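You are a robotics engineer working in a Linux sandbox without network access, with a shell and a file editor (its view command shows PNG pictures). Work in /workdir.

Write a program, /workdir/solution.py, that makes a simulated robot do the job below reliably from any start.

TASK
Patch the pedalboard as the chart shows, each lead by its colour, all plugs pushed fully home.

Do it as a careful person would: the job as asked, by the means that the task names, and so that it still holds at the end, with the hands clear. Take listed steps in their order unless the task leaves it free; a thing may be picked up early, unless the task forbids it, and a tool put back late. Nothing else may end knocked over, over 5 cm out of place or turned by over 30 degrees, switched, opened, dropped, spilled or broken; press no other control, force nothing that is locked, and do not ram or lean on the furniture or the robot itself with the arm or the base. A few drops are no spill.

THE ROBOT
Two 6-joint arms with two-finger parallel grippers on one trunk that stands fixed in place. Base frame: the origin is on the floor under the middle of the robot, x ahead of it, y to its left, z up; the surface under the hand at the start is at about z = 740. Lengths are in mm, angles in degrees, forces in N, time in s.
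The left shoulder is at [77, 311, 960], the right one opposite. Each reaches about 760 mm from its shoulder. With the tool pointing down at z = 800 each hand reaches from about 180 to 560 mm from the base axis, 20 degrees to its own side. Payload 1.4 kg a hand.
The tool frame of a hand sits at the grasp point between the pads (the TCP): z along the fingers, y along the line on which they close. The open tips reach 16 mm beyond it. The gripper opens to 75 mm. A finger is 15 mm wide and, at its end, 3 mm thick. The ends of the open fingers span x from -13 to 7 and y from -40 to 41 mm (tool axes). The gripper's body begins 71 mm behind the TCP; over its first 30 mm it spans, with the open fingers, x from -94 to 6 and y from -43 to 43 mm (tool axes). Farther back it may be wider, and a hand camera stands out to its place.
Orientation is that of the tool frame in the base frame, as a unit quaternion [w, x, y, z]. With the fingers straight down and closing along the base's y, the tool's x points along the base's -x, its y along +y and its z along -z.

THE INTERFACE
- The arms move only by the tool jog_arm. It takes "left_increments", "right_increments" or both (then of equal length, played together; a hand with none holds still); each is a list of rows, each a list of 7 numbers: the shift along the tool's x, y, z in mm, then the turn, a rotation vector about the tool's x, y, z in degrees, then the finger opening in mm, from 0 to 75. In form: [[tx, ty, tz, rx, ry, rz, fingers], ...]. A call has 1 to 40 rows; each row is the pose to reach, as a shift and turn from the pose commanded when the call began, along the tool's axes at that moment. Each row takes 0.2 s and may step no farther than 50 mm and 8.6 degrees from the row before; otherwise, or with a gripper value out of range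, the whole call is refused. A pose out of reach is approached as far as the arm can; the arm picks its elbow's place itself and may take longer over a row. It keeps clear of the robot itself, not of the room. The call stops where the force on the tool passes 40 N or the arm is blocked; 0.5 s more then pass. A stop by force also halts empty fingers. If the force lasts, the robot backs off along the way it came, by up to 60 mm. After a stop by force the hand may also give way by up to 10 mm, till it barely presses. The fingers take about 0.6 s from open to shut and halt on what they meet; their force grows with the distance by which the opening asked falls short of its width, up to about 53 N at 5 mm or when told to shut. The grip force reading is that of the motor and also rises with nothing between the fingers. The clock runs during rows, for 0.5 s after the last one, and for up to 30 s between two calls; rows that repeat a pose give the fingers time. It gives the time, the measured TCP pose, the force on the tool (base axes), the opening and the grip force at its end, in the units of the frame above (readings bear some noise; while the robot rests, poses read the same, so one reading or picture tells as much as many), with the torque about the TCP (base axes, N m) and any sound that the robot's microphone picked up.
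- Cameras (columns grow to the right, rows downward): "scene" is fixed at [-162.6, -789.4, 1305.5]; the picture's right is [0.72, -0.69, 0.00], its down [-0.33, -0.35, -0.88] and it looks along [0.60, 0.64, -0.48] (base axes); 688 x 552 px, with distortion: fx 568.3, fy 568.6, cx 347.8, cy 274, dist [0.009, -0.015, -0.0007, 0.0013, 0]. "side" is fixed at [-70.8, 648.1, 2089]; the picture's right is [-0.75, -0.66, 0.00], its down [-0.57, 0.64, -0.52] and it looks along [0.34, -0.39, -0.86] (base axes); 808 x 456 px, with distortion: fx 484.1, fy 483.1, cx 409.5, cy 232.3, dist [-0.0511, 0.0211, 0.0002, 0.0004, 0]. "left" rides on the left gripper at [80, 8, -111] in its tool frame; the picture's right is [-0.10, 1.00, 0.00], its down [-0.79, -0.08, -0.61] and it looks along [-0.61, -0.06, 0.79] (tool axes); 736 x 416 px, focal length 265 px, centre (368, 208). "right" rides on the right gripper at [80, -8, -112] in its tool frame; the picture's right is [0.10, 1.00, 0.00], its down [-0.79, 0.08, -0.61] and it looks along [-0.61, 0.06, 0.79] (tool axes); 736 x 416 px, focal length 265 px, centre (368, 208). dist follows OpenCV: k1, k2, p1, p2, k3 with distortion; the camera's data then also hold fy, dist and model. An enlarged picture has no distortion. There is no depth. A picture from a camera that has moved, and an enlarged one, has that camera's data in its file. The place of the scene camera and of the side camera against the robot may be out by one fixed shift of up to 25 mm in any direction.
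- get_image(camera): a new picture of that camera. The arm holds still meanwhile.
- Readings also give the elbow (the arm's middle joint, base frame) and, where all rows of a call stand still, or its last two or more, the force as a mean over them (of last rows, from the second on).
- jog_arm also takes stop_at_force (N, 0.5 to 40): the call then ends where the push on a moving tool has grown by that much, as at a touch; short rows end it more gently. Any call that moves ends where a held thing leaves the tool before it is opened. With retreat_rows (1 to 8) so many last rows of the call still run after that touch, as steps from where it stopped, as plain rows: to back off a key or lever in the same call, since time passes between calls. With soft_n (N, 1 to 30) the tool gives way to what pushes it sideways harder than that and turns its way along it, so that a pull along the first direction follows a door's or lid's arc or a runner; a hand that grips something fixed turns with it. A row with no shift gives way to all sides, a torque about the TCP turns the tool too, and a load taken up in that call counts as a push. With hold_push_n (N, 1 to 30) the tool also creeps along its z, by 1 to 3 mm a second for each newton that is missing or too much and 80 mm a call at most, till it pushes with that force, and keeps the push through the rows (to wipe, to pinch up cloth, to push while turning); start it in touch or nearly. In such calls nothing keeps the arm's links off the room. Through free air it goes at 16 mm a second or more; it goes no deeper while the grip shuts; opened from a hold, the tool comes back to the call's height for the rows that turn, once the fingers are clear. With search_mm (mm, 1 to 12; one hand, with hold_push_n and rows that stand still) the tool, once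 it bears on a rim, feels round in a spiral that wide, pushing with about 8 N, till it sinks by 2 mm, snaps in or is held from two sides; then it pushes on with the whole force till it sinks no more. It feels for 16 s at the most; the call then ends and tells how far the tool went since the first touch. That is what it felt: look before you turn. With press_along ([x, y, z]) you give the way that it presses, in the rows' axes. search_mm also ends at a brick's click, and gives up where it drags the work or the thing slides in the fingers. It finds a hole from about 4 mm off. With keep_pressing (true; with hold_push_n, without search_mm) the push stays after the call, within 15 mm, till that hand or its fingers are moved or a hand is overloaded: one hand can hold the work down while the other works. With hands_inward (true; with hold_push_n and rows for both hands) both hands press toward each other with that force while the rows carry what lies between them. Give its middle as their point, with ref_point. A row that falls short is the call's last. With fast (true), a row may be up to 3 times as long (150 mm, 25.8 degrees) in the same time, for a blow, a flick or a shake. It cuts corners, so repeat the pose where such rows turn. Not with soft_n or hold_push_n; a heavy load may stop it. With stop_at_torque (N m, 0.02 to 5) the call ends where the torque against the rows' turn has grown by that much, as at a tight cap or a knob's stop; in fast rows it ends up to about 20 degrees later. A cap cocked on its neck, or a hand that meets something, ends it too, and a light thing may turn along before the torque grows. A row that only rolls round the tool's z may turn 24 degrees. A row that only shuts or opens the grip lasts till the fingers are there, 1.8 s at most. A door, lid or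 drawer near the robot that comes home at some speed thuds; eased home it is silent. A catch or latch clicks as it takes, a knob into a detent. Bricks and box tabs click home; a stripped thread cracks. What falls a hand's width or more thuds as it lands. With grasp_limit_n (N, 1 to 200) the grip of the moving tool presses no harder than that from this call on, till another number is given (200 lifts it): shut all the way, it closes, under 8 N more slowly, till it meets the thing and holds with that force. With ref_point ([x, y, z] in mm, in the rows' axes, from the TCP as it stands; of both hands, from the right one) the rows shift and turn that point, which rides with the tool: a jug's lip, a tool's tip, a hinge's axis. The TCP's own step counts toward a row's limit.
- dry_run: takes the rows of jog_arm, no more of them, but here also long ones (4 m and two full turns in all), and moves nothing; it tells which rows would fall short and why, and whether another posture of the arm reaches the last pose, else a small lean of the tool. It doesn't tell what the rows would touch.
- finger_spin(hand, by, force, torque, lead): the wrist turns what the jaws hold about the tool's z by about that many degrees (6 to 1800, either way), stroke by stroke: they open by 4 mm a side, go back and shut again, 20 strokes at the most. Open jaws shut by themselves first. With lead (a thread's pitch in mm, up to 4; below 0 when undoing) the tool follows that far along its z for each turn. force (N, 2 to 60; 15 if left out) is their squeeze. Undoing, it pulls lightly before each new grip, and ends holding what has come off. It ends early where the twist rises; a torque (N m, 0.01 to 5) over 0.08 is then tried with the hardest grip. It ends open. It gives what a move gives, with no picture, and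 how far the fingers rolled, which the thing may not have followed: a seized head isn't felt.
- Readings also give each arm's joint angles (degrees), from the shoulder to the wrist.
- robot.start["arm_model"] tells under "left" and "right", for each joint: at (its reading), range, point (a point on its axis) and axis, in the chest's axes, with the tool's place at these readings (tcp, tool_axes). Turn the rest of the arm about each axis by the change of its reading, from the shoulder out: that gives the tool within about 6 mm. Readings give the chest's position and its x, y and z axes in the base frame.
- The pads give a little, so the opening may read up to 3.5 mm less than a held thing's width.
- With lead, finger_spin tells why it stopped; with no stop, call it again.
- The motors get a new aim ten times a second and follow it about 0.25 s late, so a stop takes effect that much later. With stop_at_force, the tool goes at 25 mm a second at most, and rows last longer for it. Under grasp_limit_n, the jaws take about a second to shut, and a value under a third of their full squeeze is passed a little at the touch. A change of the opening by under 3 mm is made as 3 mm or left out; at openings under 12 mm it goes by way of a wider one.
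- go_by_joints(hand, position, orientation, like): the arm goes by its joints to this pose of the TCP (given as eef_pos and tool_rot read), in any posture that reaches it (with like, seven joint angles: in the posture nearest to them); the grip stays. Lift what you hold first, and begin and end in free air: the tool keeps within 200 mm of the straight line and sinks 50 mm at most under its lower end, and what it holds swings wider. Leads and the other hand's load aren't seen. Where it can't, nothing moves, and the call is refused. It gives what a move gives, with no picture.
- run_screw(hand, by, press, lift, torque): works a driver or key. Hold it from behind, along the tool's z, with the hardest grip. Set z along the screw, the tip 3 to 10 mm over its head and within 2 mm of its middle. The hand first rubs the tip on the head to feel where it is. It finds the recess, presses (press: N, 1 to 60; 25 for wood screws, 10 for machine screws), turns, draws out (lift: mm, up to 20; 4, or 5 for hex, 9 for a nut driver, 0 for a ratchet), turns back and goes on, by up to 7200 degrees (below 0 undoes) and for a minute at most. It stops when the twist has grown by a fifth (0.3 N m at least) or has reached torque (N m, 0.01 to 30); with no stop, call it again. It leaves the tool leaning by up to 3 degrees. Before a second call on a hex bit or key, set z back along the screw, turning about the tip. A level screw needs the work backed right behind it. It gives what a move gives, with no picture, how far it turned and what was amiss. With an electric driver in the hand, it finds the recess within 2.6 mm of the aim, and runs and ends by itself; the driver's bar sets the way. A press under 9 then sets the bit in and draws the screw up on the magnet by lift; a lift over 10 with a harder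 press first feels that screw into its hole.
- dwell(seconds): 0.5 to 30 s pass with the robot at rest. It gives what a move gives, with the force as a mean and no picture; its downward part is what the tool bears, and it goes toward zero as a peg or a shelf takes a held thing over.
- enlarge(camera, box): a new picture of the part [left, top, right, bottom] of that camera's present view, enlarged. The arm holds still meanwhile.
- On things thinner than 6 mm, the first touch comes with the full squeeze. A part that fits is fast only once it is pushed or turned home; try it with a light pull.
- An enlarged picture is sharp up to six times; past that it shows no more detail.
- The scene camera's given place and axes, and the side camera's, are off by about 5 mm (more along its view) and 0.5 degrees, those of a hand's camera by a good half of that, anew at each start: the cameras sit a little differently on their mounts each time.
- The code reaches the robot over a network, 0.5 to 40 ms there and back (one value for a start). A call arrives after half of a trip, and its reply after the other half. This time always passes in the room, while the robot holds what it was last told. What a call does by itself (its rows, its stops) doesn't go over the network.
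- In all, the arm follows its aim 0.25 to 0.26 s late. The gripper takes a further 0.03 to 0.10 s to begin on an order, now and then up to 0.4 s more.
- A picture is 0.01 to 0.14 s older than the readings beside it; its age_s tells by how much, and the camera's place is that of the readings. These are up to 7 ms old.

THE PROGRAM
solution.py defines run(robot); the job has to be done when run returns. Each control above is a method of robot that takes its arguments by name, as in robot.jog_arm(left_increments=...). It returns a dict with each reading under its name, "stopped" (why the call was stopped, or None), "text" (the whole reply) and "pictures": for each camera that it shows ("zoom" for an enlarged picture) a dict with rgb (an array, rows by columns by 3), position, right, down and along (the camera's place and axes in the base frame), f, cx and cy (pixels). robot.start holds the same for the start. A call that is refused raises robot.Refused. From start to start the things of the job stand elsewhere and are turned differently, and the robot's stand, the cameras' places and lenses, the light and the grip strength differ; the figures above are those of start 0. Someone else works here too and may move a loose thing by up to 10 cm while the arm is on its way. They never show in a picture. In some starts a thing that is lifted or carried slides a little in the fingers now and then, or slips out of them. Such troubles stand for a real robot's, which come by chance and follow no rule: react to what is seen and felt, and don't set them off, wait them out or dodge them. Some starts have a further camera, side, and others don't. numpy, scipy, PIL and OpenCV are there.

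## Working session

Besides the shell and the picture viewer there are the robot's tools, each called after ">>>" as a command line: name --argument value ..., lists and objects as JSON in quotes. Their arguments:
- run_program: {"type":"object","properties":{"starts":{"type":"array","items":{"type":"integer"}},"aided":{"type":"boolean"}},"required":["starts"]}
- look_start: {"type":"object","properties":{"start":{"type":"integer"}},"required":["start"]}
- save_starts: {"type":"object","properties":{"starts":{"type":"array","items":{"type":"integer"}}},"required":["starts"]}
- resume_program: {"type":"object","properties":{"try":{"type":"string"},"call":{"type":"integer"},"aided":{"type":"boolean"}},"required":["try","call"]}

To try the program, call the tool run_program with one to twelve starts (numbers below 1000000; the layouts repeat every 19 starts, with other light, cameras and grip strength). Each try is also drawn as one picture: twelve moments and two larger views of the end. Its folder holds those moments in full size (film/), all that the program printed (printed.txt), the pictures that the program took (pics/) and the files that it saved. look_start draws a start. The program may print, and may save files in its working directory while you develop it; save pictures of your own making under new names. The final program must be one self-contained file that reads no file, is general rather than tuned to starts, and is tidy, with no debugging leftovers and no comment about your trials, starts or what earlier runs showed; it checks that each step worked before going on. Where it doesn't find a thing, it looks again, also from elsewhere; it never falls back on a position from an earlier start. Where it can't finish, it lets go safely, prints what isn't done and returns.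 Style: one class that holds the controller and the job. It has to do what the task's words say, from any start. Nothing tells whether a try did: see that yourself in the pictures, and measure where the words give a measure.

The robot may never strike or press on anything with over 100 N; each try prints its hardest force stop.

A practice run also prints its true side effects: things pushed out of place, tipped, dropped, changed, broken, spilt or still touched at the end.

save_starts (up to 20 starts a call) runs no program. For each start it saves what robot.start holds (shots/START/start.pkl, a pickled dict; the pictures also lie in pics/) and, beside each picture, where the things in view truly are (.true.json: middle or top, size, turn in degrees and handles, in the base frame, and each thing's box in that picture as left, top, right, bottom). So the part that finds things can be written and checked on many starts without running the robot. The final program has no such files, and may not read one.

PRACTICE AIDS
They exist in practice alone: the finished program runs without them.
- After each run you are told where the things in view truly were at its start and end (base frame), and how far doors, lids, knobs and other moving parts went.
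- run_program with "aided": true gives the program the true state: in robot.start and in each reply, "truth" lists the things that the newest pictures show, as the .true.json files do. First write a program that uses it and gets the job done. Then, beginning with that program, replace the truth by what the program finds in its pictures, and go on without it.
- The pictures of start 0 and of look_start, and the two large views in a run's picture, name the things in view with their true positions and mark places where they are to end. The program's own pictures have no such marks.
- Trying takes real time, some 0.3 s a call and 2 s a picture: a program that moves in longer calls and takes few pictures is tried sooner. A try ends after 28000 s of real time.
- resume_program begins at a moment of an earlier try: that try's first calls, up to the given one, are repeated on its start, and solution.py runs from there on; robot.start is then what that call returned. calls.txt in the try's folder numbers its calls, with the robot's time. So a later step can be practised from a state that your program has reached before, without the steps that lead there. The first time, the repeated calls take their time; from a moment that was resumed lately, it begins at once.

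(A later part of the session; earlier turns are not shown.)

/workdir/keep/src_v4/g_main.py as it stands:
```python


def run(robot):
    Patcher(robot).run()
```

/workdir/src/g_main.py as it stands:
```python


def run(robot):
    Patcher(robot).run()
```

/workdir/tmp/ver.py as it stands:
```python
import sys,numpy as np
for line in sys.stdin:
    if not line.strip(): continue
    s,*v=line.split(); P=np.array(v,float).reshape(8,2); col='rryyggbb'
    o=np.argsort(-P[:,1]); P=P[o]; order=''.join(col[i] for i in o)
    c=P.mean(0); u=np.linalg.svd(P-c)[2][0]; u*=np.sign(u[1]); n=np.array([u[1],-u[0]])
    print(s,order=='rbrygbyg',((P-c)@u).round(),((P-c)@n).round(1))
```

View /workdir/tmp/v.jpg

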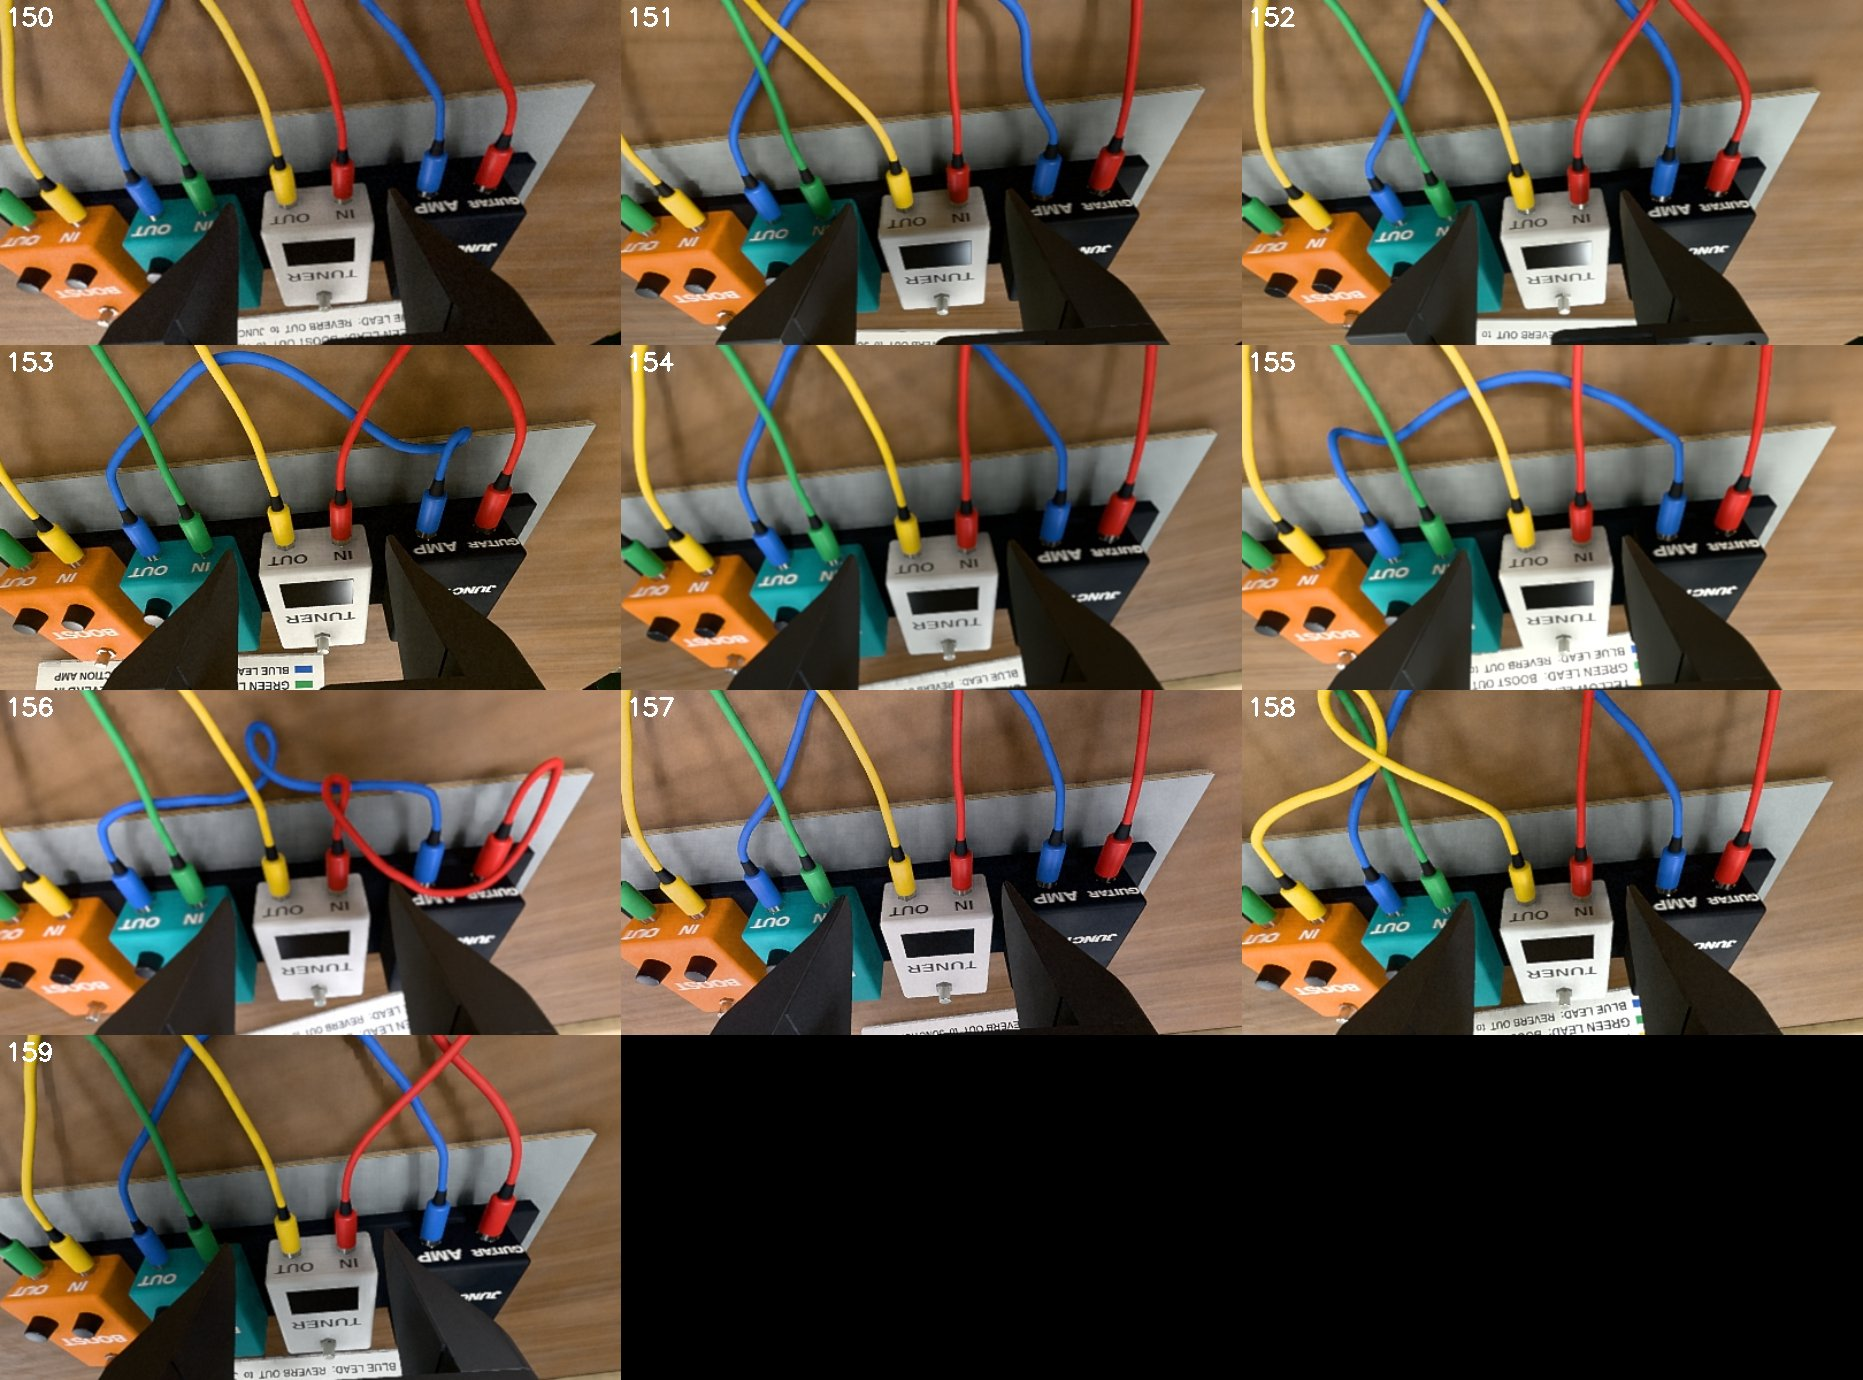

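>>> run_program --starts '[160,161,162,163,164,165,166,167,168,169]' --aided false

```text
start 160: the program ran to its end; ended at 1911 s after 2160 calls; force stops 0; side effects: none; picture: runs/061_start160/film.png
truly, at the start (base frame, mm): red pedal lead middle [591.0, 555.0, 743.0]; red patch plug middle [493.0, 607.0, 747.0], turned -107.0 degrees; red patch plug middle [480.0, 567.0, 747.0], turned -107.0 degrees; yellow pedal lead middle [612.0, -328.0, 743.0]; yellow patch plug middle [508.0, -289.0, 747.0], turned -100.0 degrees; yellow patch plug middle [500.0, -330.0, 747.0], turned -100.0 degrees; green pedal lead middle [491.0, -430.0, 743.0]; green patch plug middle [381.0, -442.0, 747.0], turned -73.0 degrees; green patch plug middle [393.0, -482.0, 747.0], turned -73.0 degrees; blue pedal lead middle [452.0, 461.0, 743.0]; blue patch plug middle [355.0, 515.0, 747.0], turned -108.0 degrees; blue patch plug middle [342.0, 475.0, 747.0], turned -108.0 degrees; pedalboard middle [448.0, -5.0, 789.0], turned -89.0 degrees; patching work board middle [433.0, -5.0, 751.0], turned -89.0 degrees
truly, at the end (base frame, mm): red pedal lead middle [296.0, 110.0, 765.0]; red patch plug middle [402.0, 65.0, 787.0], turned 91.0 degrees; red patch plug middle [399.0, 164.0, 787.0], turned 92.0 degrees; yellow pedal lead middle [307.0, -59.0, 764.0]; yellow patch plug middle [408.0, -135.0, 787.0], turned 92.0 degrees; yellow patch plug middle [403.0, 25.0, 787.0], turned 92.0 degrees; green pedal lead middle [305.0, -106.0, 767.0]; green patch plug middle [409.0, -175.0, 787.0], turned 91.0 degrees; green patch plug middle [405.0, -36.0, 787.0], turned 92.0 degrees; blue pedal lead middle [313.0, 28.0, 763.0]; blue patch plug middle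 [406.0, -75.0, 787.0], turned 91.0 degrees; blue patch plug middle [400.0, 124.0, 787.0], turned 92.0 degrees
truly, parts that move: teal box lid turns from 90 (shut) to 0 (open) degrees: 0 at the start, 0 to 0 on the way, 0 at the end; teal box lid flap turns from 90 (shut) to 0 (open) degrees: 0 at the start, 0 to 0 on the way, 0 at the end
All four leads are patched and their plugs are home.

start 161: the program ran to its end; ended at 1646 s after 1931 calls; force stops 0; side effects: none; picture: runs/061_start161/film.png
truly, at the start (base frame, mm): red pedal lead middle [407.0, 406.0, 743.0]; red patch plug middle [297.0, 392.0, 747.0], turned -72.0 degrees; red patch plug middle [310.0, 352.0, 747.0], turned -72.0 degrees; yellow pedal lead middle [421.0, -446.0, 743.0]; yellow patch plug middle [319.0, -491.0, 747.0], turned -55.0 degrees; yellow patch plug middle [343.0, -525.0, 747.0], turned -55.0 degrees; green pedal lead middle [541.0, -568.0, 743.0]; green patch plug middle [430.0, -578.0, 747.0], turned -74.0 degrees; green patch plug middle [442.0, -618.0, 747.0], turned -74.0 degrees; blue pedal lead middle [599.0, 395.0, 743.0]; blue patch plug middle [488.0, 390.0, 747.0], turned -77.0 degrees; blue patch plug middle [498.0, 349.0, 747.0], turned -77.0 degrees; pedalboard middle [462.0, -53.0, 789.0], turned -81.0 degrees; patching work board middle [447.0, -55.0, 751.0], turned -81.0 degrees
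truly, at the end (base frame, mm): red pedal lead middle [288.0, 39.0, 768.0]; red patch plug middle [400.0, 9.0, 787.0], turned 98.0 degrees; red patch plug middle [385.0, 107.0, 787.0], turned 99.0 degrees; yellow pedal lead middle [319.0, -124.0, 765.0]; yellow patch plug middle [430.0, -189.0, 787.0], turned 98.0 degrees; yellow patch plug middle [406.0, -31.0, 787.0], turned 99.0 degrees; green pedal lead middle [324.0, -171.0, 767.0]; green patch plug middle [436.0, -228.0, 787.0], turned 98.0 degrees; green patch plug middle [415.0, -90.0, 787.0], turned 99.0 degrees; blue pedal lead middle [315.0, -47.0, 769.0]; blue patch plug middle [391.0, 68.0, 787.0], turned -81.0 degrees; blue patch plug middle [420.0, -130.0, 787.0], turned -82.0 degrees
truly, parts that move: teal box back wall turns from 90 (shut) to 0 (open) degrees: -0 at the start, -0 to -0 on the way, -0 at the end; teal box right back ear turns from 90 (shut) to 0 (open) degrees: 0 at the start, 0 to 0 on the way, 0 at the end; teal box right lid wing turns from 90 (shut) to 0 (open) degrees: 0 at the start, 0 to 0 on the way, 0 at the end
All four leads are patched and their plugs are home.

start 162: the program ran to its end; ended at 3627 s after 4211 calls; force stops 0; side effects: none; picture: runs/061_start162/film.png
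truly, at the start (base frame, mm): red pedal lead middle [390.0, 301.0, 743.0]; red patch plug middle [290.0, 350.0, 747.0], turned -105.0 degrees; red patch plug middle [279.0, 309.0, 747.0], turned -105.0 degrees; yellow pedal lead middle [400.0, -595.0, 752.0]; yellow patch plug middle [309.0, -532.0, 747.0], turned -115.0 degrees; yellow patch plug middle [292.0, -570.0, 747.0], turned -115.0 degrees; green pedal lead middle [487.0, -566.0, 743.0]; green patch plug middle [378.0, -589.0, 747.0], turned -68.0 degrees; green patch plug middle [394.0, -627.0, 747.0], turned -68.0 degrees; blue pedal lead middle [597.0, 310.0, 743.0]; blue patch plug middle [505.0, 373.0, 747.0], turned -113.0 degrees; blue patch plug middle [488.0, 334.0, 747.0], turned -113.0 degrees; pedalboard middle [451.0, -112.0, 789.0], turned -86.0 degrees; patching work board middle [436.0, -113.0, 751.0], turned -86.0 degrees
truly, at the end (base frame, mm): red pedal lead middle [312.0, -15.0, 802.0]; red patch plug middle [388.0, 54.0, 787.0], turned 94.0 degrees; red patch plug middle [395.0, -45.0, 787.0], turned 94.0 degrees; yellow pedal lead middle [304.0, -173.0, 767.0]; yellow patch plug middle [408.0, -245.0, 787.0], turned 94.0 degrees; yellow patch plug middle [398.0, -85.0, 787.0], turned 94.0 degrees; green pedal lead middle [305.0, -219.0, 765.0]; green patch plug middle [411.0, -285.0, 787.0], turned 93.0 degrees; green patch plug middle [402.0, -145.0, 787.0], turned 94.0 degrees; blue pedal lead middle [325.0, -88.0, 806.0]; blue patch plug middle [404.0, -185.0, 787.0], turned 92.0 degrees; blue patch plug middle [390.0, 14.0, 787.0], turned 95.0 degrees; pedalboard middle [459.0, -111.0, 789.0], turned -86.0 degrees
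truly, parts that move: teal box inner wall turns from 90 (shut) to 0 (open) degrees: 0 at the start, 0 to 0 on the way, 0 at the end; teal box front wall turns from 90 (shut) to 0 (open) degrees: -0 at the start, -0 to -0 on the way, -0 at the end; teal box right front ear turns from 90 (shut) to 0 (open) degrees: -0 at the start, -0 to -0 on the way, -0 at the end; teal box right side turns from 90 (shut) to 0 (open) degrees: 0 at the start, 0 to 0 on the way, 0 at the end
All four leads are patched and their plugs are home.

start 163: the program ran to its end; ended at 1981 s after 2379 calls; force stops 0; side effects: none; picture: runs/061_start163/film.png
truly, at the start (base frame, mm): red pedal lead middle [385.0, 565.0, 743.0]; red patch plug middle [281.0, 527.0, 747.0], turned -59.0 degrees; red patch plug middle [303.0, 491.0, 747.0], turned -59.0 degrees; yellow pedal lead middle [601.0, -432.0, 743.0]; yellow patch plug middle [490.0, -429.0, 747.0], turned -80.0 degrees; yellow patch plug middle [497.0, -471.0, 747.0], turned -81.0 degrees; green pedal lead middle [374.0, -577.0, 743.0]; green patch plug middle [292.0, -501.0, 747.0], turned -122.0 degrees; green patch plug middle [270.0, -537.0, 747.0], turned -122.0 degrees; blue pedal lead middle [607.0, 448.0, 743.0]; blue patch plug middle [496.0, 444.0, 747.0], turned -77.0 degrees; blue patch plug middle [506.0, 403.0, 747.0], turned -78.0 degrees; pedalboard middle [430.0, -3.0, 789.0], turned -99.0 degrees; patching work board middle [415.0, -1.0, 751.0], turned -99.0 degrees
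truly, at the end (base frame, mm): red pedal lead middle [294.0, 136.0, 774.0]; red patch plug middle [392.0, 74.0, 787.0], turned 81.0 degrees; red patch plug middle [408.0, 172.0, 787.0], turned 82.0 degrees; yellow pedal lead middle [295.0, -28.0, 774.0]; yellow patch plug middle [386.0, 34.0, 787.0], turned 82.0 degrees; yellow patch plug middle [362.0, -124.0, 787.0], turned 80.0 degrees; green pedal lead middle [264.0, -76.0, 774.0]; green patch plug middle [356.0, -163.0, 787.0], turned 81.0 degrees; green patch plug middle [377.0, -25.0, 787.0], turned 82.0 degrees; blue pedal lead middle [295.0, 50.0, 773.0]; blue patch plug middle [371.0, -65.0, 787.0], turned 81.0 degrees; blue patch plug middle [401.0, 133.0, 787.0], turned 82.0 degrees
All four leads are patched and their plugs are home.

start 164: the program ran to its end; ended at 1859 s after 2071 calls; force stops 0; side effects: none; picture: runs/061_start164/film.png
truly, at the start (base frame, mm): red pedal lead middle [639.0, 523.0, 743.0]; red patch plug middle [528.0, 514.0, 747.0], turned -74.0 degrees; red patch plug middle [540.0, 473.0, 747.0], turned -74.0 degrees; yellow pedal lead middle [644.0, -513.0, 743.0]; yellow patch plug middle [537.0, -486.0, 747.0], turned -94.0 degrees; yellow patch plug middle [532.0, -528.0, 747.0], turned -93.0 degrees; green pedal lead middle [630.0, -597.0, 743.0]; green patch plug middle [519.0, -581.0, 747.0], turned -87.0 degrees; green patch plug middle [524.0, -622.0, 747.0], turned -87.0 degrees; blue pedal lead middle [570.0, 436.0, 743.0]; blue patch plug middle [461.0, 419.0, 747.0], turned -70.0 degrees; blue patch plug middle [475.0, 379.0, 747.0], turned -70.0 degrees
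truly, at the end (base frame, mm): red pedal lead middle [325.0, -27.0, 766.0]; red patch plug middle [437.0, -50.0, 787.0], turned 102.0 degrees; red patch plug middle [415.0, 47.0, 787.0], turned 103.0 degrees; yellow pedal lead middle [365.0, -187.0, 764.0]; yellow patch plug middle [480.0, -245.0, 787.0], turned 102.0 degrees; yellow patch plug middle [445.0, -89.0, 787.0], turned 103.0 degrees; green pedal lead middle [373.0, -236.0, 766.0]; green patch plug middle [488.0, -284.0, 787.0], turned 102.0 degrees; green patch plug middle [458.0, -148.0, 787.0], turned 103.0 degrees; blue pedal lead middle [355.0, -106.0, 765.0]; blue patch plug middle [467.0, -187.0, 787.0], turned 102.0 degrees; blue patch plug middle [424.0, 8.0, 787.0], turned 103.0 degrees
truly, parts that move: teal box left front ear turns from 90 (shut) to 0 (open) degrees: -0 at the start, -0 to -0 on the way, -0 at the end; teal box right side turns from 90 (shut) to 0 (open) degrees: 0 at the start, 0 to 0 on the way, 0 at the end; teal box back wall turns from 90 (shut) to 0 (open) degrees: -0 at the start, -0 to -0 on the way, -0 at the end; teal box right back ear turns from 90 (shut) to 0 (open) degrees: 0 at the start, 0 to 0 on the way, 0 at the end; teal box front wall turns from 90 (shut) to 0 (open) degrees: -0 at the start, -0 to -0 on the way, -0 at the end; teal box inner wall turns from 90 (shut) to 0 (open) degrees: 0 at the start, 0 to 0 on the way, 0 at the end; teal box right front ear turns from 90 (shut) to 0 (open) degrees: -0 at the start, -0 to -0 on the way, -0 at the end
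All four leads are patched and their plugs are home.

start 165: the program ran to its end; ended at 1748 s after 2084 calls; force stops 0; side effects: none; picture: runs/061_start165/film.png
truly, at the start (base frame, mm): red pedal lead middle [388.0, 526.0, 743.0]; red patch plug middle [280.0, 501.0, 747.0], turned -66.0 degrees; red patch plug middle [296.0, 463.0, 747.0], turned -66.0 degrees; yellow pedal lead middle [516.0, -444.0, 743.0]; yellow patch plug middle [404.0, -447.0, 747.0], turned -78.0 degrees; yellow patch plug middle [413.0, -488.0, 747.0], turned -78.0 degrees; green pedal lead middle [469.0, -560.0, 743.0]; green patch plug middle [359.0, -546.0, 747.0], turned -87.0 degrees; green patch plug middle [362.0, -588.0, 747.0], turned -87.0 degrees; blue pedal lead middle [601.0, 413.0, 743.0]; blue patch plug middle [498.0, 455.0, 747.0], turned -102.0 degrees; blue patch plug middle [490.0, 414.0, 747.0], turned -102.0 degrees; pedalboard middle [478.0, 54.0, 789.0], turned -80.0 degrees; patching work board middle [464.0, 52.0, 751.0], turned -80.0 degrees
truly, at the end (base frame, mm): red pedal lead middle [305.0, 144.0, 765.0]; red patch plug middle [416.0, 115.0, 787.0], turned 99.0 degrees; red patch plug middle [399.0, 213.0, 787.0], turned 100.0 degrees; yellow pedal lead middle [357.0, -21.0, 777.0]; yellow patch plug middle [449.0, -83.0, 787.0], turned -81.0 degrees; yellow patch plug middle [422.0, 75.0, 787.0], turned -80.0 degrees; green pedal lead middle [352.0, -61.0, 773.0]; green patch plug middle [432.0, 16.0, 787.0], turned 100.0 degrees; green patch plug middle [456.0, -122.0, 787.0], turned 99.0 degrees; blue pedal lead middle [332.0, 60.0, 763.0]; blue patch plug middle [439.0, -23.0, 787.0], turned 99.0 degrees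; blue patch plug middle [406.0, 173.0, 787.0], turned 100.0 degrees
All four leads are patched and their plugs are home.

start 166: the program ran to its end; ended at 2044 s after 2291 calls; force stops 0; side effects: none; picture: runs/061_start166/film.png
truly, at the start (base frame, mm): red pedal lead middle [547.0, 594.0, 743.0]; red patch plug middle [437.0, 606.0, 747.0], turned -85.0 degrees; red patch plug middle [440.0, 564.0, 747.0], turned -85.0 degrees; yellow pedal lead middle [653.0, -281.0, 743.0]; yellow patch plug middle [544.0, -305.0, 747.0], turned -67.0 degrees; yellow patch plug middle [561.0, -343.0, 747.0], turned -67.0 degrees; green pedal lead middle [492.0, -426.0, 743.0]; green patch plug middle [394.0, -479.0, 747.0], turned -50.0 degrees; green patch plug middle [421.0, -512.0, 747.0], turned -51.0 degrees; blue pedal lead middle [536.0, 495.0, 743.0]; blue patch plug middle [425.0, 500.0, 747.0], turned -81.0 degrees; blue patch plug middle [431.0, 458.0, 747.0], turned -81.0 degrees; pedalboard middle [517.0, 47.0, 789.0], turned -88.0 degrees; patching work board middle [502.0, 47.0, 751.0], turned -88.0 degrees
truly, at the end (base frame, mm): red pedal lead middle [362.0, 159.0, 765.0]; red patch plug middle [468.0, 115.0, 787.0], turned 92.0 degrees; red patch plug middle [464.0, 215.0, 787.0], turned 93.0 degrees; yellow pedal lead middle [390.0, -8.0, 777.0]; yellow patch plug middle [476.0, -84.0, 787.0], turned -88.0 degrees; yellow patch plug middle [470.0, 75.0, 787.0], turned -87.0 degrees; green pedal lead middle [374.0, -54.0, 766.0]; green patch plug middle [478.0, -124.0, 787.0], turned 92.0 degrees; green patch plug middle [472.0, 15.0, 787.0], turned 93.0 degrees; blue pedal lead middle [378.0, 70.0, 764.0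]; blue patch plug middle [474.0, -24.0, 787.0], turned 92.0 degrees; blue patch plug middle [465.0, 175.0, 787.0], turned 93.0 degrees
truly, parts that move: teal box back wall turns from 90 (shut) to 0 (open) degrees: -0 at the start, -0 to -0 on the way, -0 at the end; teal box front wall turns from 90 (shut) to 0 (open) degrees: -0 at the start, -0 to -0 on the way, -0 at the end; teal box right side turns from 90 (shut) to 0 (open) degrees: 0 at the start, 0 to 0 on the way, 0 at the end; teal box inner wall turns from 90 (shut) to 0 (open) degrees: 0 at the start, 0 to 0 on the way, 0 at the end; teal box wall top turns from 90 (shut) to 0 (open) degrees: -0 at the start, -0 to -0 on the way, -0 at the end; teal box right front ear turns from 90 (shut) to 0 (open) degrees: -0 at the start, -0 to -0 on the way, -0 at the end
All four leads are patched and their plugs are home.

start 167: the program ran to its end; ended at 1681 s after 1931 calls; force stops 0; side effects: none; picture: runs/061_start167/film.png
truly, at the start (base frame, mm): red pedal lead middle [629.0, 436.0, 743.0]; red patch plug middle [520.0, 459.0, 747.0], turned -91.0 degrees; red patch plug middle [519.0, 417.0, 747.0], turned -91.0 degrees; yellow pedal lead middle [671.0, -521.0, 743.0]; yellow patch plug middle [560.0, -528.0, 747.0], turned -75.0 degrees; yellow patch plug middle [571.0, -569.0, 747.0], turned -75.0 degrees; green pedal lead middle [469.0, -640.0, 743.0]; green patch plug middle [383.0, -570.0, 747.0], turned -118.0 degrees; green patch plug middle [363.0, -607.0, 747.0], turned -119.0 degrees; blue pedal lead middle [480.0, 301.0, 743.0]; blue patch plug middle [394.0, 371.0, 747.0], turned -119.0 degrees; blue patch plug middle [374.0, 335.0, 747.0], turned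 -119.0 degrees
truly, at the end (base frame, mm): red pedal lead middle [353.0, -43.0, 765.0]; red patch plug middle [460.0, -85.0, 787.0], turned 93.0 degrees; red patch plug middle [455.0, 15.0, 787.0], turned 94.0 degrees; yellow pedal lead middle [366.0, -209.0, 766.0]; yellow patch plug middle [471.0, -284.0, 787.0], turned 93.0 degrees; yellow patch plug middle [462.0, -125.0, 787.0], turned 94.0 degrees; green pedal lead middle [367.0, -258.0, 767.0]; green patch plug middle [473.0, -324.0, 787.0], turned 93.0 degrees; green patch plug middle [465.0, -185.0, 787.0], turned 94.0 degrees; blue pedal lead middle [372.0, -130.0, 763.0]; blue patch plug middle [467.0, -225.0, 787.0], turned 92.0 degrees; blue patch plug middle [457.0, -25.0, 787.0], turned 94.0 degrees
truly, parts that move: teal box left front ear turns from 90 (shut) to 0 (open) degrees: -0 at the start, -0 to -0 on the way, -0 at the end; teal box inner wall turns from 90 (shut) to 0 (open) degrees: 0 at the start, 0 to 0 on the way, 0 at the end; teal box left side turns from 90 (shut) to 0 (open) degrees: 0 at the start, 0 to 0 on the way, 0 at the end; teal box back wall turns from 90 (shut) to 0 (open) degrees: -0 at the start, -0 to -0 on the way, -0 at the end; teal box right side turns from 90 (shut) to 0 (open) degrees: 0 at the start, 0 to 0 on the way, 0 at the end; teal box right back ear turns from 90 (shut) to 0 (open) degrees: 0 at the start, 0 to 0 on the way, 0 at the end; teal box right front ear turns from 90 (shut) to 0 (open) degrees: -0 at the start, -0 to -0 on the way, -0 at the end; teal box wall top turns from 90 (shut) to 0 (open) degrees: -0 at the start, -0 to -0 on the way, -0 at the end
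All four leads are patched and their plugs are home.

start 168: the program ran to its end; ended at 1887 s after 2318 calls; force stops 0; side effects: none; picture: runs/061_start168/film.png
truly, at the start (base frame, mm): red pedal lead middle [526.0, 573.0, 743.0]; red patch plug middle [415.0, 563.0, 747.0], turned -74.0 degrees; red patch plug middle [427.0, 522.0, 747.0], turned -74.0 degrees; yellow pedal lead middle [406.0, -552.0, 749.0]; yellow patch plug middle [323.0, -479.0, 747.0], turned -121.0 degrees; yellow patch plug middle [302.0, -515.0, 747.0], turned -121.0 degrees; green pedal lead middle [539.0, -515.0, 743.0]; green patch plug middle [431.0, -537.0, 747.0], turned -68.0 degrees; green patch plug middle [446.0, -576.0, 747.0], turned -68.0 degrees; blue pedal lead middle [519.0, 494.0, 743.0]; blue patch plug middle [411.0, 469.0, 747.0], turned -66.0 degrees; blue patch plug middle [428.0, 430.0, 747.0], turned -66.0 degrees
truly, at the end (base frame, mm): red pedal lead middle [248.0, 68.0, 770.0]; red patch plug middle [364.0, 36.0, 787.0], turned 96.0 degrees; red patch plug middle [342.0, 134.0, 787.0], turned 97.0 degrees; yellow pedal lead middle [279.0, -94.0, 764.0]; yellow patch plug middle [387.0, -163.0, 787.0], turned 96.0 degrees; yellow patch plug middle [369.0, -4.0, 787.0], turned 97.0 degrees; green pedal lead middle [282.0, -142.0, 766.0]; green patch plug middle [392.0, -202.0, 787.0], turned 96.0 degrees; green patch plug middle [375.0, -64.0, 787.0], turned 97.0 degrees; blue pedal lead middle [296.0, -12.0, 771.0]; blue patch plug middle [357.0, 95.0, 787.0], turned 97.0 degrees; blue patch plug middle [380.0, -103.0, 787.0], turned 96.0 degrees
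Not done: the red plug is not home in junction guitar.

start 169: the program ran to its end; ended at 1699 s after 1876 calls; force stops 0; side effects: none; picture: runs/061_start169/film.png
truly, at the start (base frame, mm): red pedal lead middle [409.0, 488.0, 744.0]; red patch plug middle [318.0, 502.0, 747.0], turned -113.0 degrees; red patch plug middle [302.0, 463.0, 747.0], turned -113.0 degrees; yellow pedal lead middle [427.0, -462.0, 743.0]; yellow patch plug middle [317.0, -447.0, 747.0], turned -87.0 degrees; yellow patch plug middle [319.0, -488.0, 747.0], turned -87.0 degrees; green pedal lead middle [494.0, -571.0, 743.0]; green patch plug middle [387.0, -543.0, 747.0], turned -94.0 degrees; green patch plug middle [384.0, -585.0, 747.0], turned -94.0 degrees; blue pedal lead middle [574.0, 488.0, 743.0]; blue patch plug middle [464.0, 486.0, 748.0], turned -78.0 degrees; blue patch plug middle [472.0, 445.0, 747.0], turned -78.0 degrees
truly, at the end (base frame, mm): red pedal lead middle [307.0, 91.0, 771.0]; red patch plug middle [407.0, 77.0, 787.0], turned 94.0 degrees; red patch plug middle [399.0, 176.0, 787.0], turned 95.0 degrees; yellow pedal lead middle [318.0, -50.0, 765.0]; yellow patch plug middle [424.0, -122.0, 787.0], turned 94.0 degrees; yellow patch plug middle [410.0, 37.0, 787.0], turned 95.0 degrees; green pedal lead middle [319.0, -98.0, 767.0]; green patch plug middle [427.0, -162.0, 787.0], turned 94.0 degrees; green patch plug middle [415.0, -23.0, 787.0], turned 95.0 degrees; blue pedal lead middle [319.0, 29.0, 763.0]; blue patch plug middle [419.0, -63.0, 787.0], turned 94.0 degrees; blue patch plug middle [402.0, 136.0, 787.0], turned 95.0 degrees
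All four leads are patched and their plugs are home.
```

```bash
cd /workdir && python3 tmp/ver.py <<'E'
160 402 65 399 164 408 -135 403 25 409 -175 405 -36 406 -75 400 124
161 400 9 385 107 430 -189 406 -31 436 -228 415 -90 391 68 420 -130
162 388 54 395 -45 408 -245 398 -85 411 -285 402 -145 404 -185 390 14
163 392 74 408 172 386 34 362 -124 356 -163 377 -25 371 -65 401 133
164 437 -50 415 47 480 -245 445 -89 488 -284 458 -148 467 -187 424 8
165 416 115 399 213 449 -83 422 75 432 16 456 -122 439 -23 406 173
166 468 115 464 215 476 -84 470 75 478 -124 472 15 474 -24 465 175
167 460 -85 455 15 471 -284 462 -125 473 -324 465 -185 467 -225 457 -25
168 364 36 342 134 387 -163 369 -4 392 -202 375 -64 357 95 380 -103
169 407 77 399 176 424 -122 410 37 427 -162 415 -23 419 -63 402 136
E
wc -l runs/061_start168/calls.txt; tail -5 runs/061_start168/calls.txt | cut -c1-200; grep -n "def " src/f_job.py src/g_main.py | cut -c1-150; cat tmp/sheet.py
```

```text
160 True [ 169.  129.   70.   30.  -31.  -70. -130. -170.] [ 0.1 -0.1  0.1 -0.1  0.1 -0.1  0.1 -0.1]
161 True [ 169.  130.   70.   30.  -30.  -70. -130. -169.] [-0.   0.1  0.1  0.1  0.2 -0.9  0.2  0.3]
162 True [ 170.  130.   70.   30.  -30.  -70. -130. -170.] [ 0.  -0.7  0.3  0.6  0.5 -0.2 -0.3 -0. ]
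163 True [ 170.  130.   70.   30.  -30.  -70. -130. -169.] [ 0.6 -0.4 -0.3 -0.2 -0.1  0.1  0.1  0.1]
164 True [ 170.  130.   70.   30.  -30.  -70. -130. -169.] [-0.2  0.2  0.4 -0.2 -0.3  0.1  0.3 -0.3]
165 True [ 170.  129.   70.   30.  -30.  -69. -130. -170.] [-0.1  0.2  0.4 -0.4 -0.4  0.  -0.1  0.3]
166 True [ 170.  130.   70.   30.  -30.  -69. -129. -170.] [ 0.2 -0.5  0.   0.4 -0.1  0.2 -0.3  0.1]
167 True [ 170.  130.   70.   30.  -30.  -70. -129. -170.] [ 0.3  0.1 -0.  -0.2 -0.4 -0.5  0.4  0.3]
168 True [ 170.  130.   70.   30.  -30.  -70. -130. -169.] [-6.2  3.5  2.6  2.2  0.2 -0.  -1.1 -1.3]
169 True [ 170.  129.   70.   30.  -30.  -70. -129. -170.] [ 0.3 -0.  -0.  -0.4 -0.4  0.2  0.3 -0.1]
2318 runs/061_start168/calls.txt
2314 1881.7 s dry_run
2315 1883.4 s jog_arm
2316 1883.4 s dry_run
2317 1883.4 s dry_run
2318 1887.1 s jog_arm
src/f_job.py:2:    def route(self, arm, place, axes):
src/f_job.py:20:    def arc(self, arm, place, axes):
src/f_job.py:28:    def travel(self, arm, place, axes):
src/f_job.py:34:    def can_get_to(self, arm, place, axes):
src/f_job.py:39:    def within_reach(arm, place, step):
src/f_job.py:44:    def take_turn(self, hand):
src/f_job.py:51:    def park(self, arm):
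src/f_job.py:57:    def on_board(self, points):
src/f_job.py:61:    def from_board(self, points):
src/f_job.py:65:    def inward(self):
src/f_job.py:69:    def headroom(self, points, margin):
src/f_job.py:76:    def hand_fits(self, arm, place, axes, opening, spare=0.0):
src/f_job.py:83:    def clutter(self, points, colours):
src/f_job.py:88:    def crowding(self, points, colour):
src/f_job.py:95:    def in_the_open(self, place, way):
src/f_job.py:101:    def footprint(place, way, along, aside):
src/f_job.py:108:    def find_board(self, arm):
src/f_job.py:114:    def calibrate(self, arm):
src/f_job.py:131:    def chart_readings(self, arm):
src/f_job.py:143:    def read_chart(self):
src/f_job.py:155:    def survey(self, spot):
src/f_job.py:174:    def nearer_arm(self, spot):
src/f_job.py:178:    def loose_plugs(self, view, maps, colour):
src/f_job.py:185:    def seems_seated(self, plug):
src/f_job.py:189:    def locate(self, colour, count):
src/f_job.py:223:    def examine(self, arm, plug, doubt):
src/f_job.py:252:    def grasp_pose(plug, sense, lean):
src/f_job.py:258:    def can_grasp(self, arm, plug, sense, lean, margin=3.0):
src/f_job.py:263:    def grasp_cost(self, arm, plug, sense, lean):
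src/f_job.py:269:    def tried_near(self, colour, place):
src/f_job.py:273:    def pick(self, arm, plug, sense, lean):
src/f_job.py:310:    def straddles(self, arm, plug):
src/f_job.py:320:    def holds(self, arm):
src/f_job.py:323:    def check_hold(self, arm, view):
src/f_job.py:335:    def pose_holding(held, place, way):
src/f_job.py:342:    def nearest_holding(self, arm, place, way):
src/f_job.py:352:    def held_plug(self, arm):
src/f_job.py:356:    def carry(self, arm, poses, pace=15):
src/f_job.py:360:    def release(self, arm, opening):
src/f_job.py:366:    def raise_plug(self, arm):
src/f_job.py:372:    def set_down(self, arm):
src/f_job.py:387:    def restage(self, plugs, jacks):
src/f_job.py:405:    def lay_lead(self, arm, curl):
src/f_job.py:436:    def hoisting_path(self, arm, touch, way):
src/f_job.py:444:    def laying_path(self, arm, touch, way):
src/f_job.py:459:    def trail_lead(self, arm, jack, other):
src/f_job.py:483:    def open_jacks(self, colour):
src/f_job.py:486:    def anchor(self, colour):
src/f_job.py:491:    def resting_spots(self, colour):
src/f_job.py:502:    def staging_spots(self, arm):
src/f_job.py:515:    def cable_grasp(self, colour, plugs):
src/f_job.py:546:    def tug(self, colour, plugs):
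src/f_job.py:575:    def drag(self, arm, colour, start, loose):
src/f_job.py:598:    def before_jack(self, held, jack, gap, rise=0.0):
src/f_job.py:602:    def plan_plugging(self, plugs, jacks):
src/f_job.py:629:    def tip_offset(self, arm, jack):
src/f_job.py:634:    def bring(self, arm, jack):
src/f_job.py:639:    def aim(self, arm, jack):
src/f_job.py:660:    def push(self, arm, newtons):
src/f_job.py:665:    def insert(self, arm, jack):
src/f_job.py:683:    def plug_in(self, arm, jack):
src/f_job.py:697:    def inspect(self, arm, jack):
src/f_job.py:709:    def check_jacks(self, jacks):
src/f_job.py:725:    def is_home(self, jack):
src/f_job.py:729:    def can_press(self, arm, pose, point, force):
src/f_job.py:739:    def other_arm(self, arm):
src/f_job.py:742:    def holds_for(self, arm, jack):
src/f_job.py:754:    def over_hold(self, hold, rise):
src/f_job.py:757:    def can_assist(self, helper, hold, arm):
src/f_job.py:768:    def hold_board(self, helper, arm, jack):
src/f_job.py:781:    def drive_home(self, arm, jack):
src/f_job.py:795:    def firm_push(self, arm, newtons, extra):
src/f_job.py:802:    def shove(self, arm, helper, jack, hold):
src/f_job.py:816:    def pushing_pose(self, arm, jack):
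src/f_job.py:826:    def push_home(self, jack):
src/f_job.py:854:    def patch(self, colour, waiting):
src/f_job.py:872:    def advance(self, plugs, jacks, choosy):
src/f_job.py:886:    def take_to_jack(self, plugs, jacks):
src/f_job.py:902:    def undone(self):
src/f_job.py:905:    def work(self):
src/f_job.py:926:    def run(self):
src/f_job.py:932:    def trace(self, tag, **data):
src/g_main.py:3:def run(robot):
"""sheet.py run t0 t1 [n] [kind]: contact sheet of a clean run's pictures between two robot times."""
import sys,glob,re,cv2,numpy as np
run,t0,t1=sys.argv[1],float(sys.argv[2]),float(sys.argv[3]); n=int(sys.argv[4]) if len(sys.argv)>4 else 12
kind=sys.argv[5] if len(sys.argv)>5 else 'all'
calls=[l.split() for l in open(f'runs/{run}/calls.txt')]
pc=[(int(c[0]),float(c[1])) for c in calls if c[3] in('get_image','enlarge')]
fs=sorted(glob.glob(f'runs/{run}/pics/*.png'),key=lambda f:int(f.split('/')[-1].split('_')[0]))
fs=[f for f in fs if int(f.split('/')[-1].split('_')[0])>0]
print(len(pc),len(fs))
fs=fs[len(fs)-len(pc):]
sel=[(c,t,f) for (c,t),f in zip(pc,fs) if t0<=t<=t1 and (kind=='all' or (kind=='zoom')==('zoom' in f))]
print(len(sel),[(c,int(t)) for c,t,f in sel])
sel=[sel[i] for i in sorted(set(np.linspace(0,len(sel)-1,n).round().astype(int)))]
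W=420 if n>6 else 640; cols=3 if n>6 else 2; ims=[]
for c,t,f in sel:
    im=cv2.resize(cv2.imread(f),(W,W*416//736),interpolation=cv2.INTER_AREA); cv2.putText(im,f'{c} {t:.0f}s {f.split("_")[-1][:-4]}',(4,16),0,.5,(0,0,255),2); ims.append(im)
while len(ims)%cols: ims.append(ims[0]*0)
cv2.imwrite('tmp/v.jpg',np.vstack([np.hstack(ims[i:i+cols]) for i in range(0,len(ims),cols)]))
```

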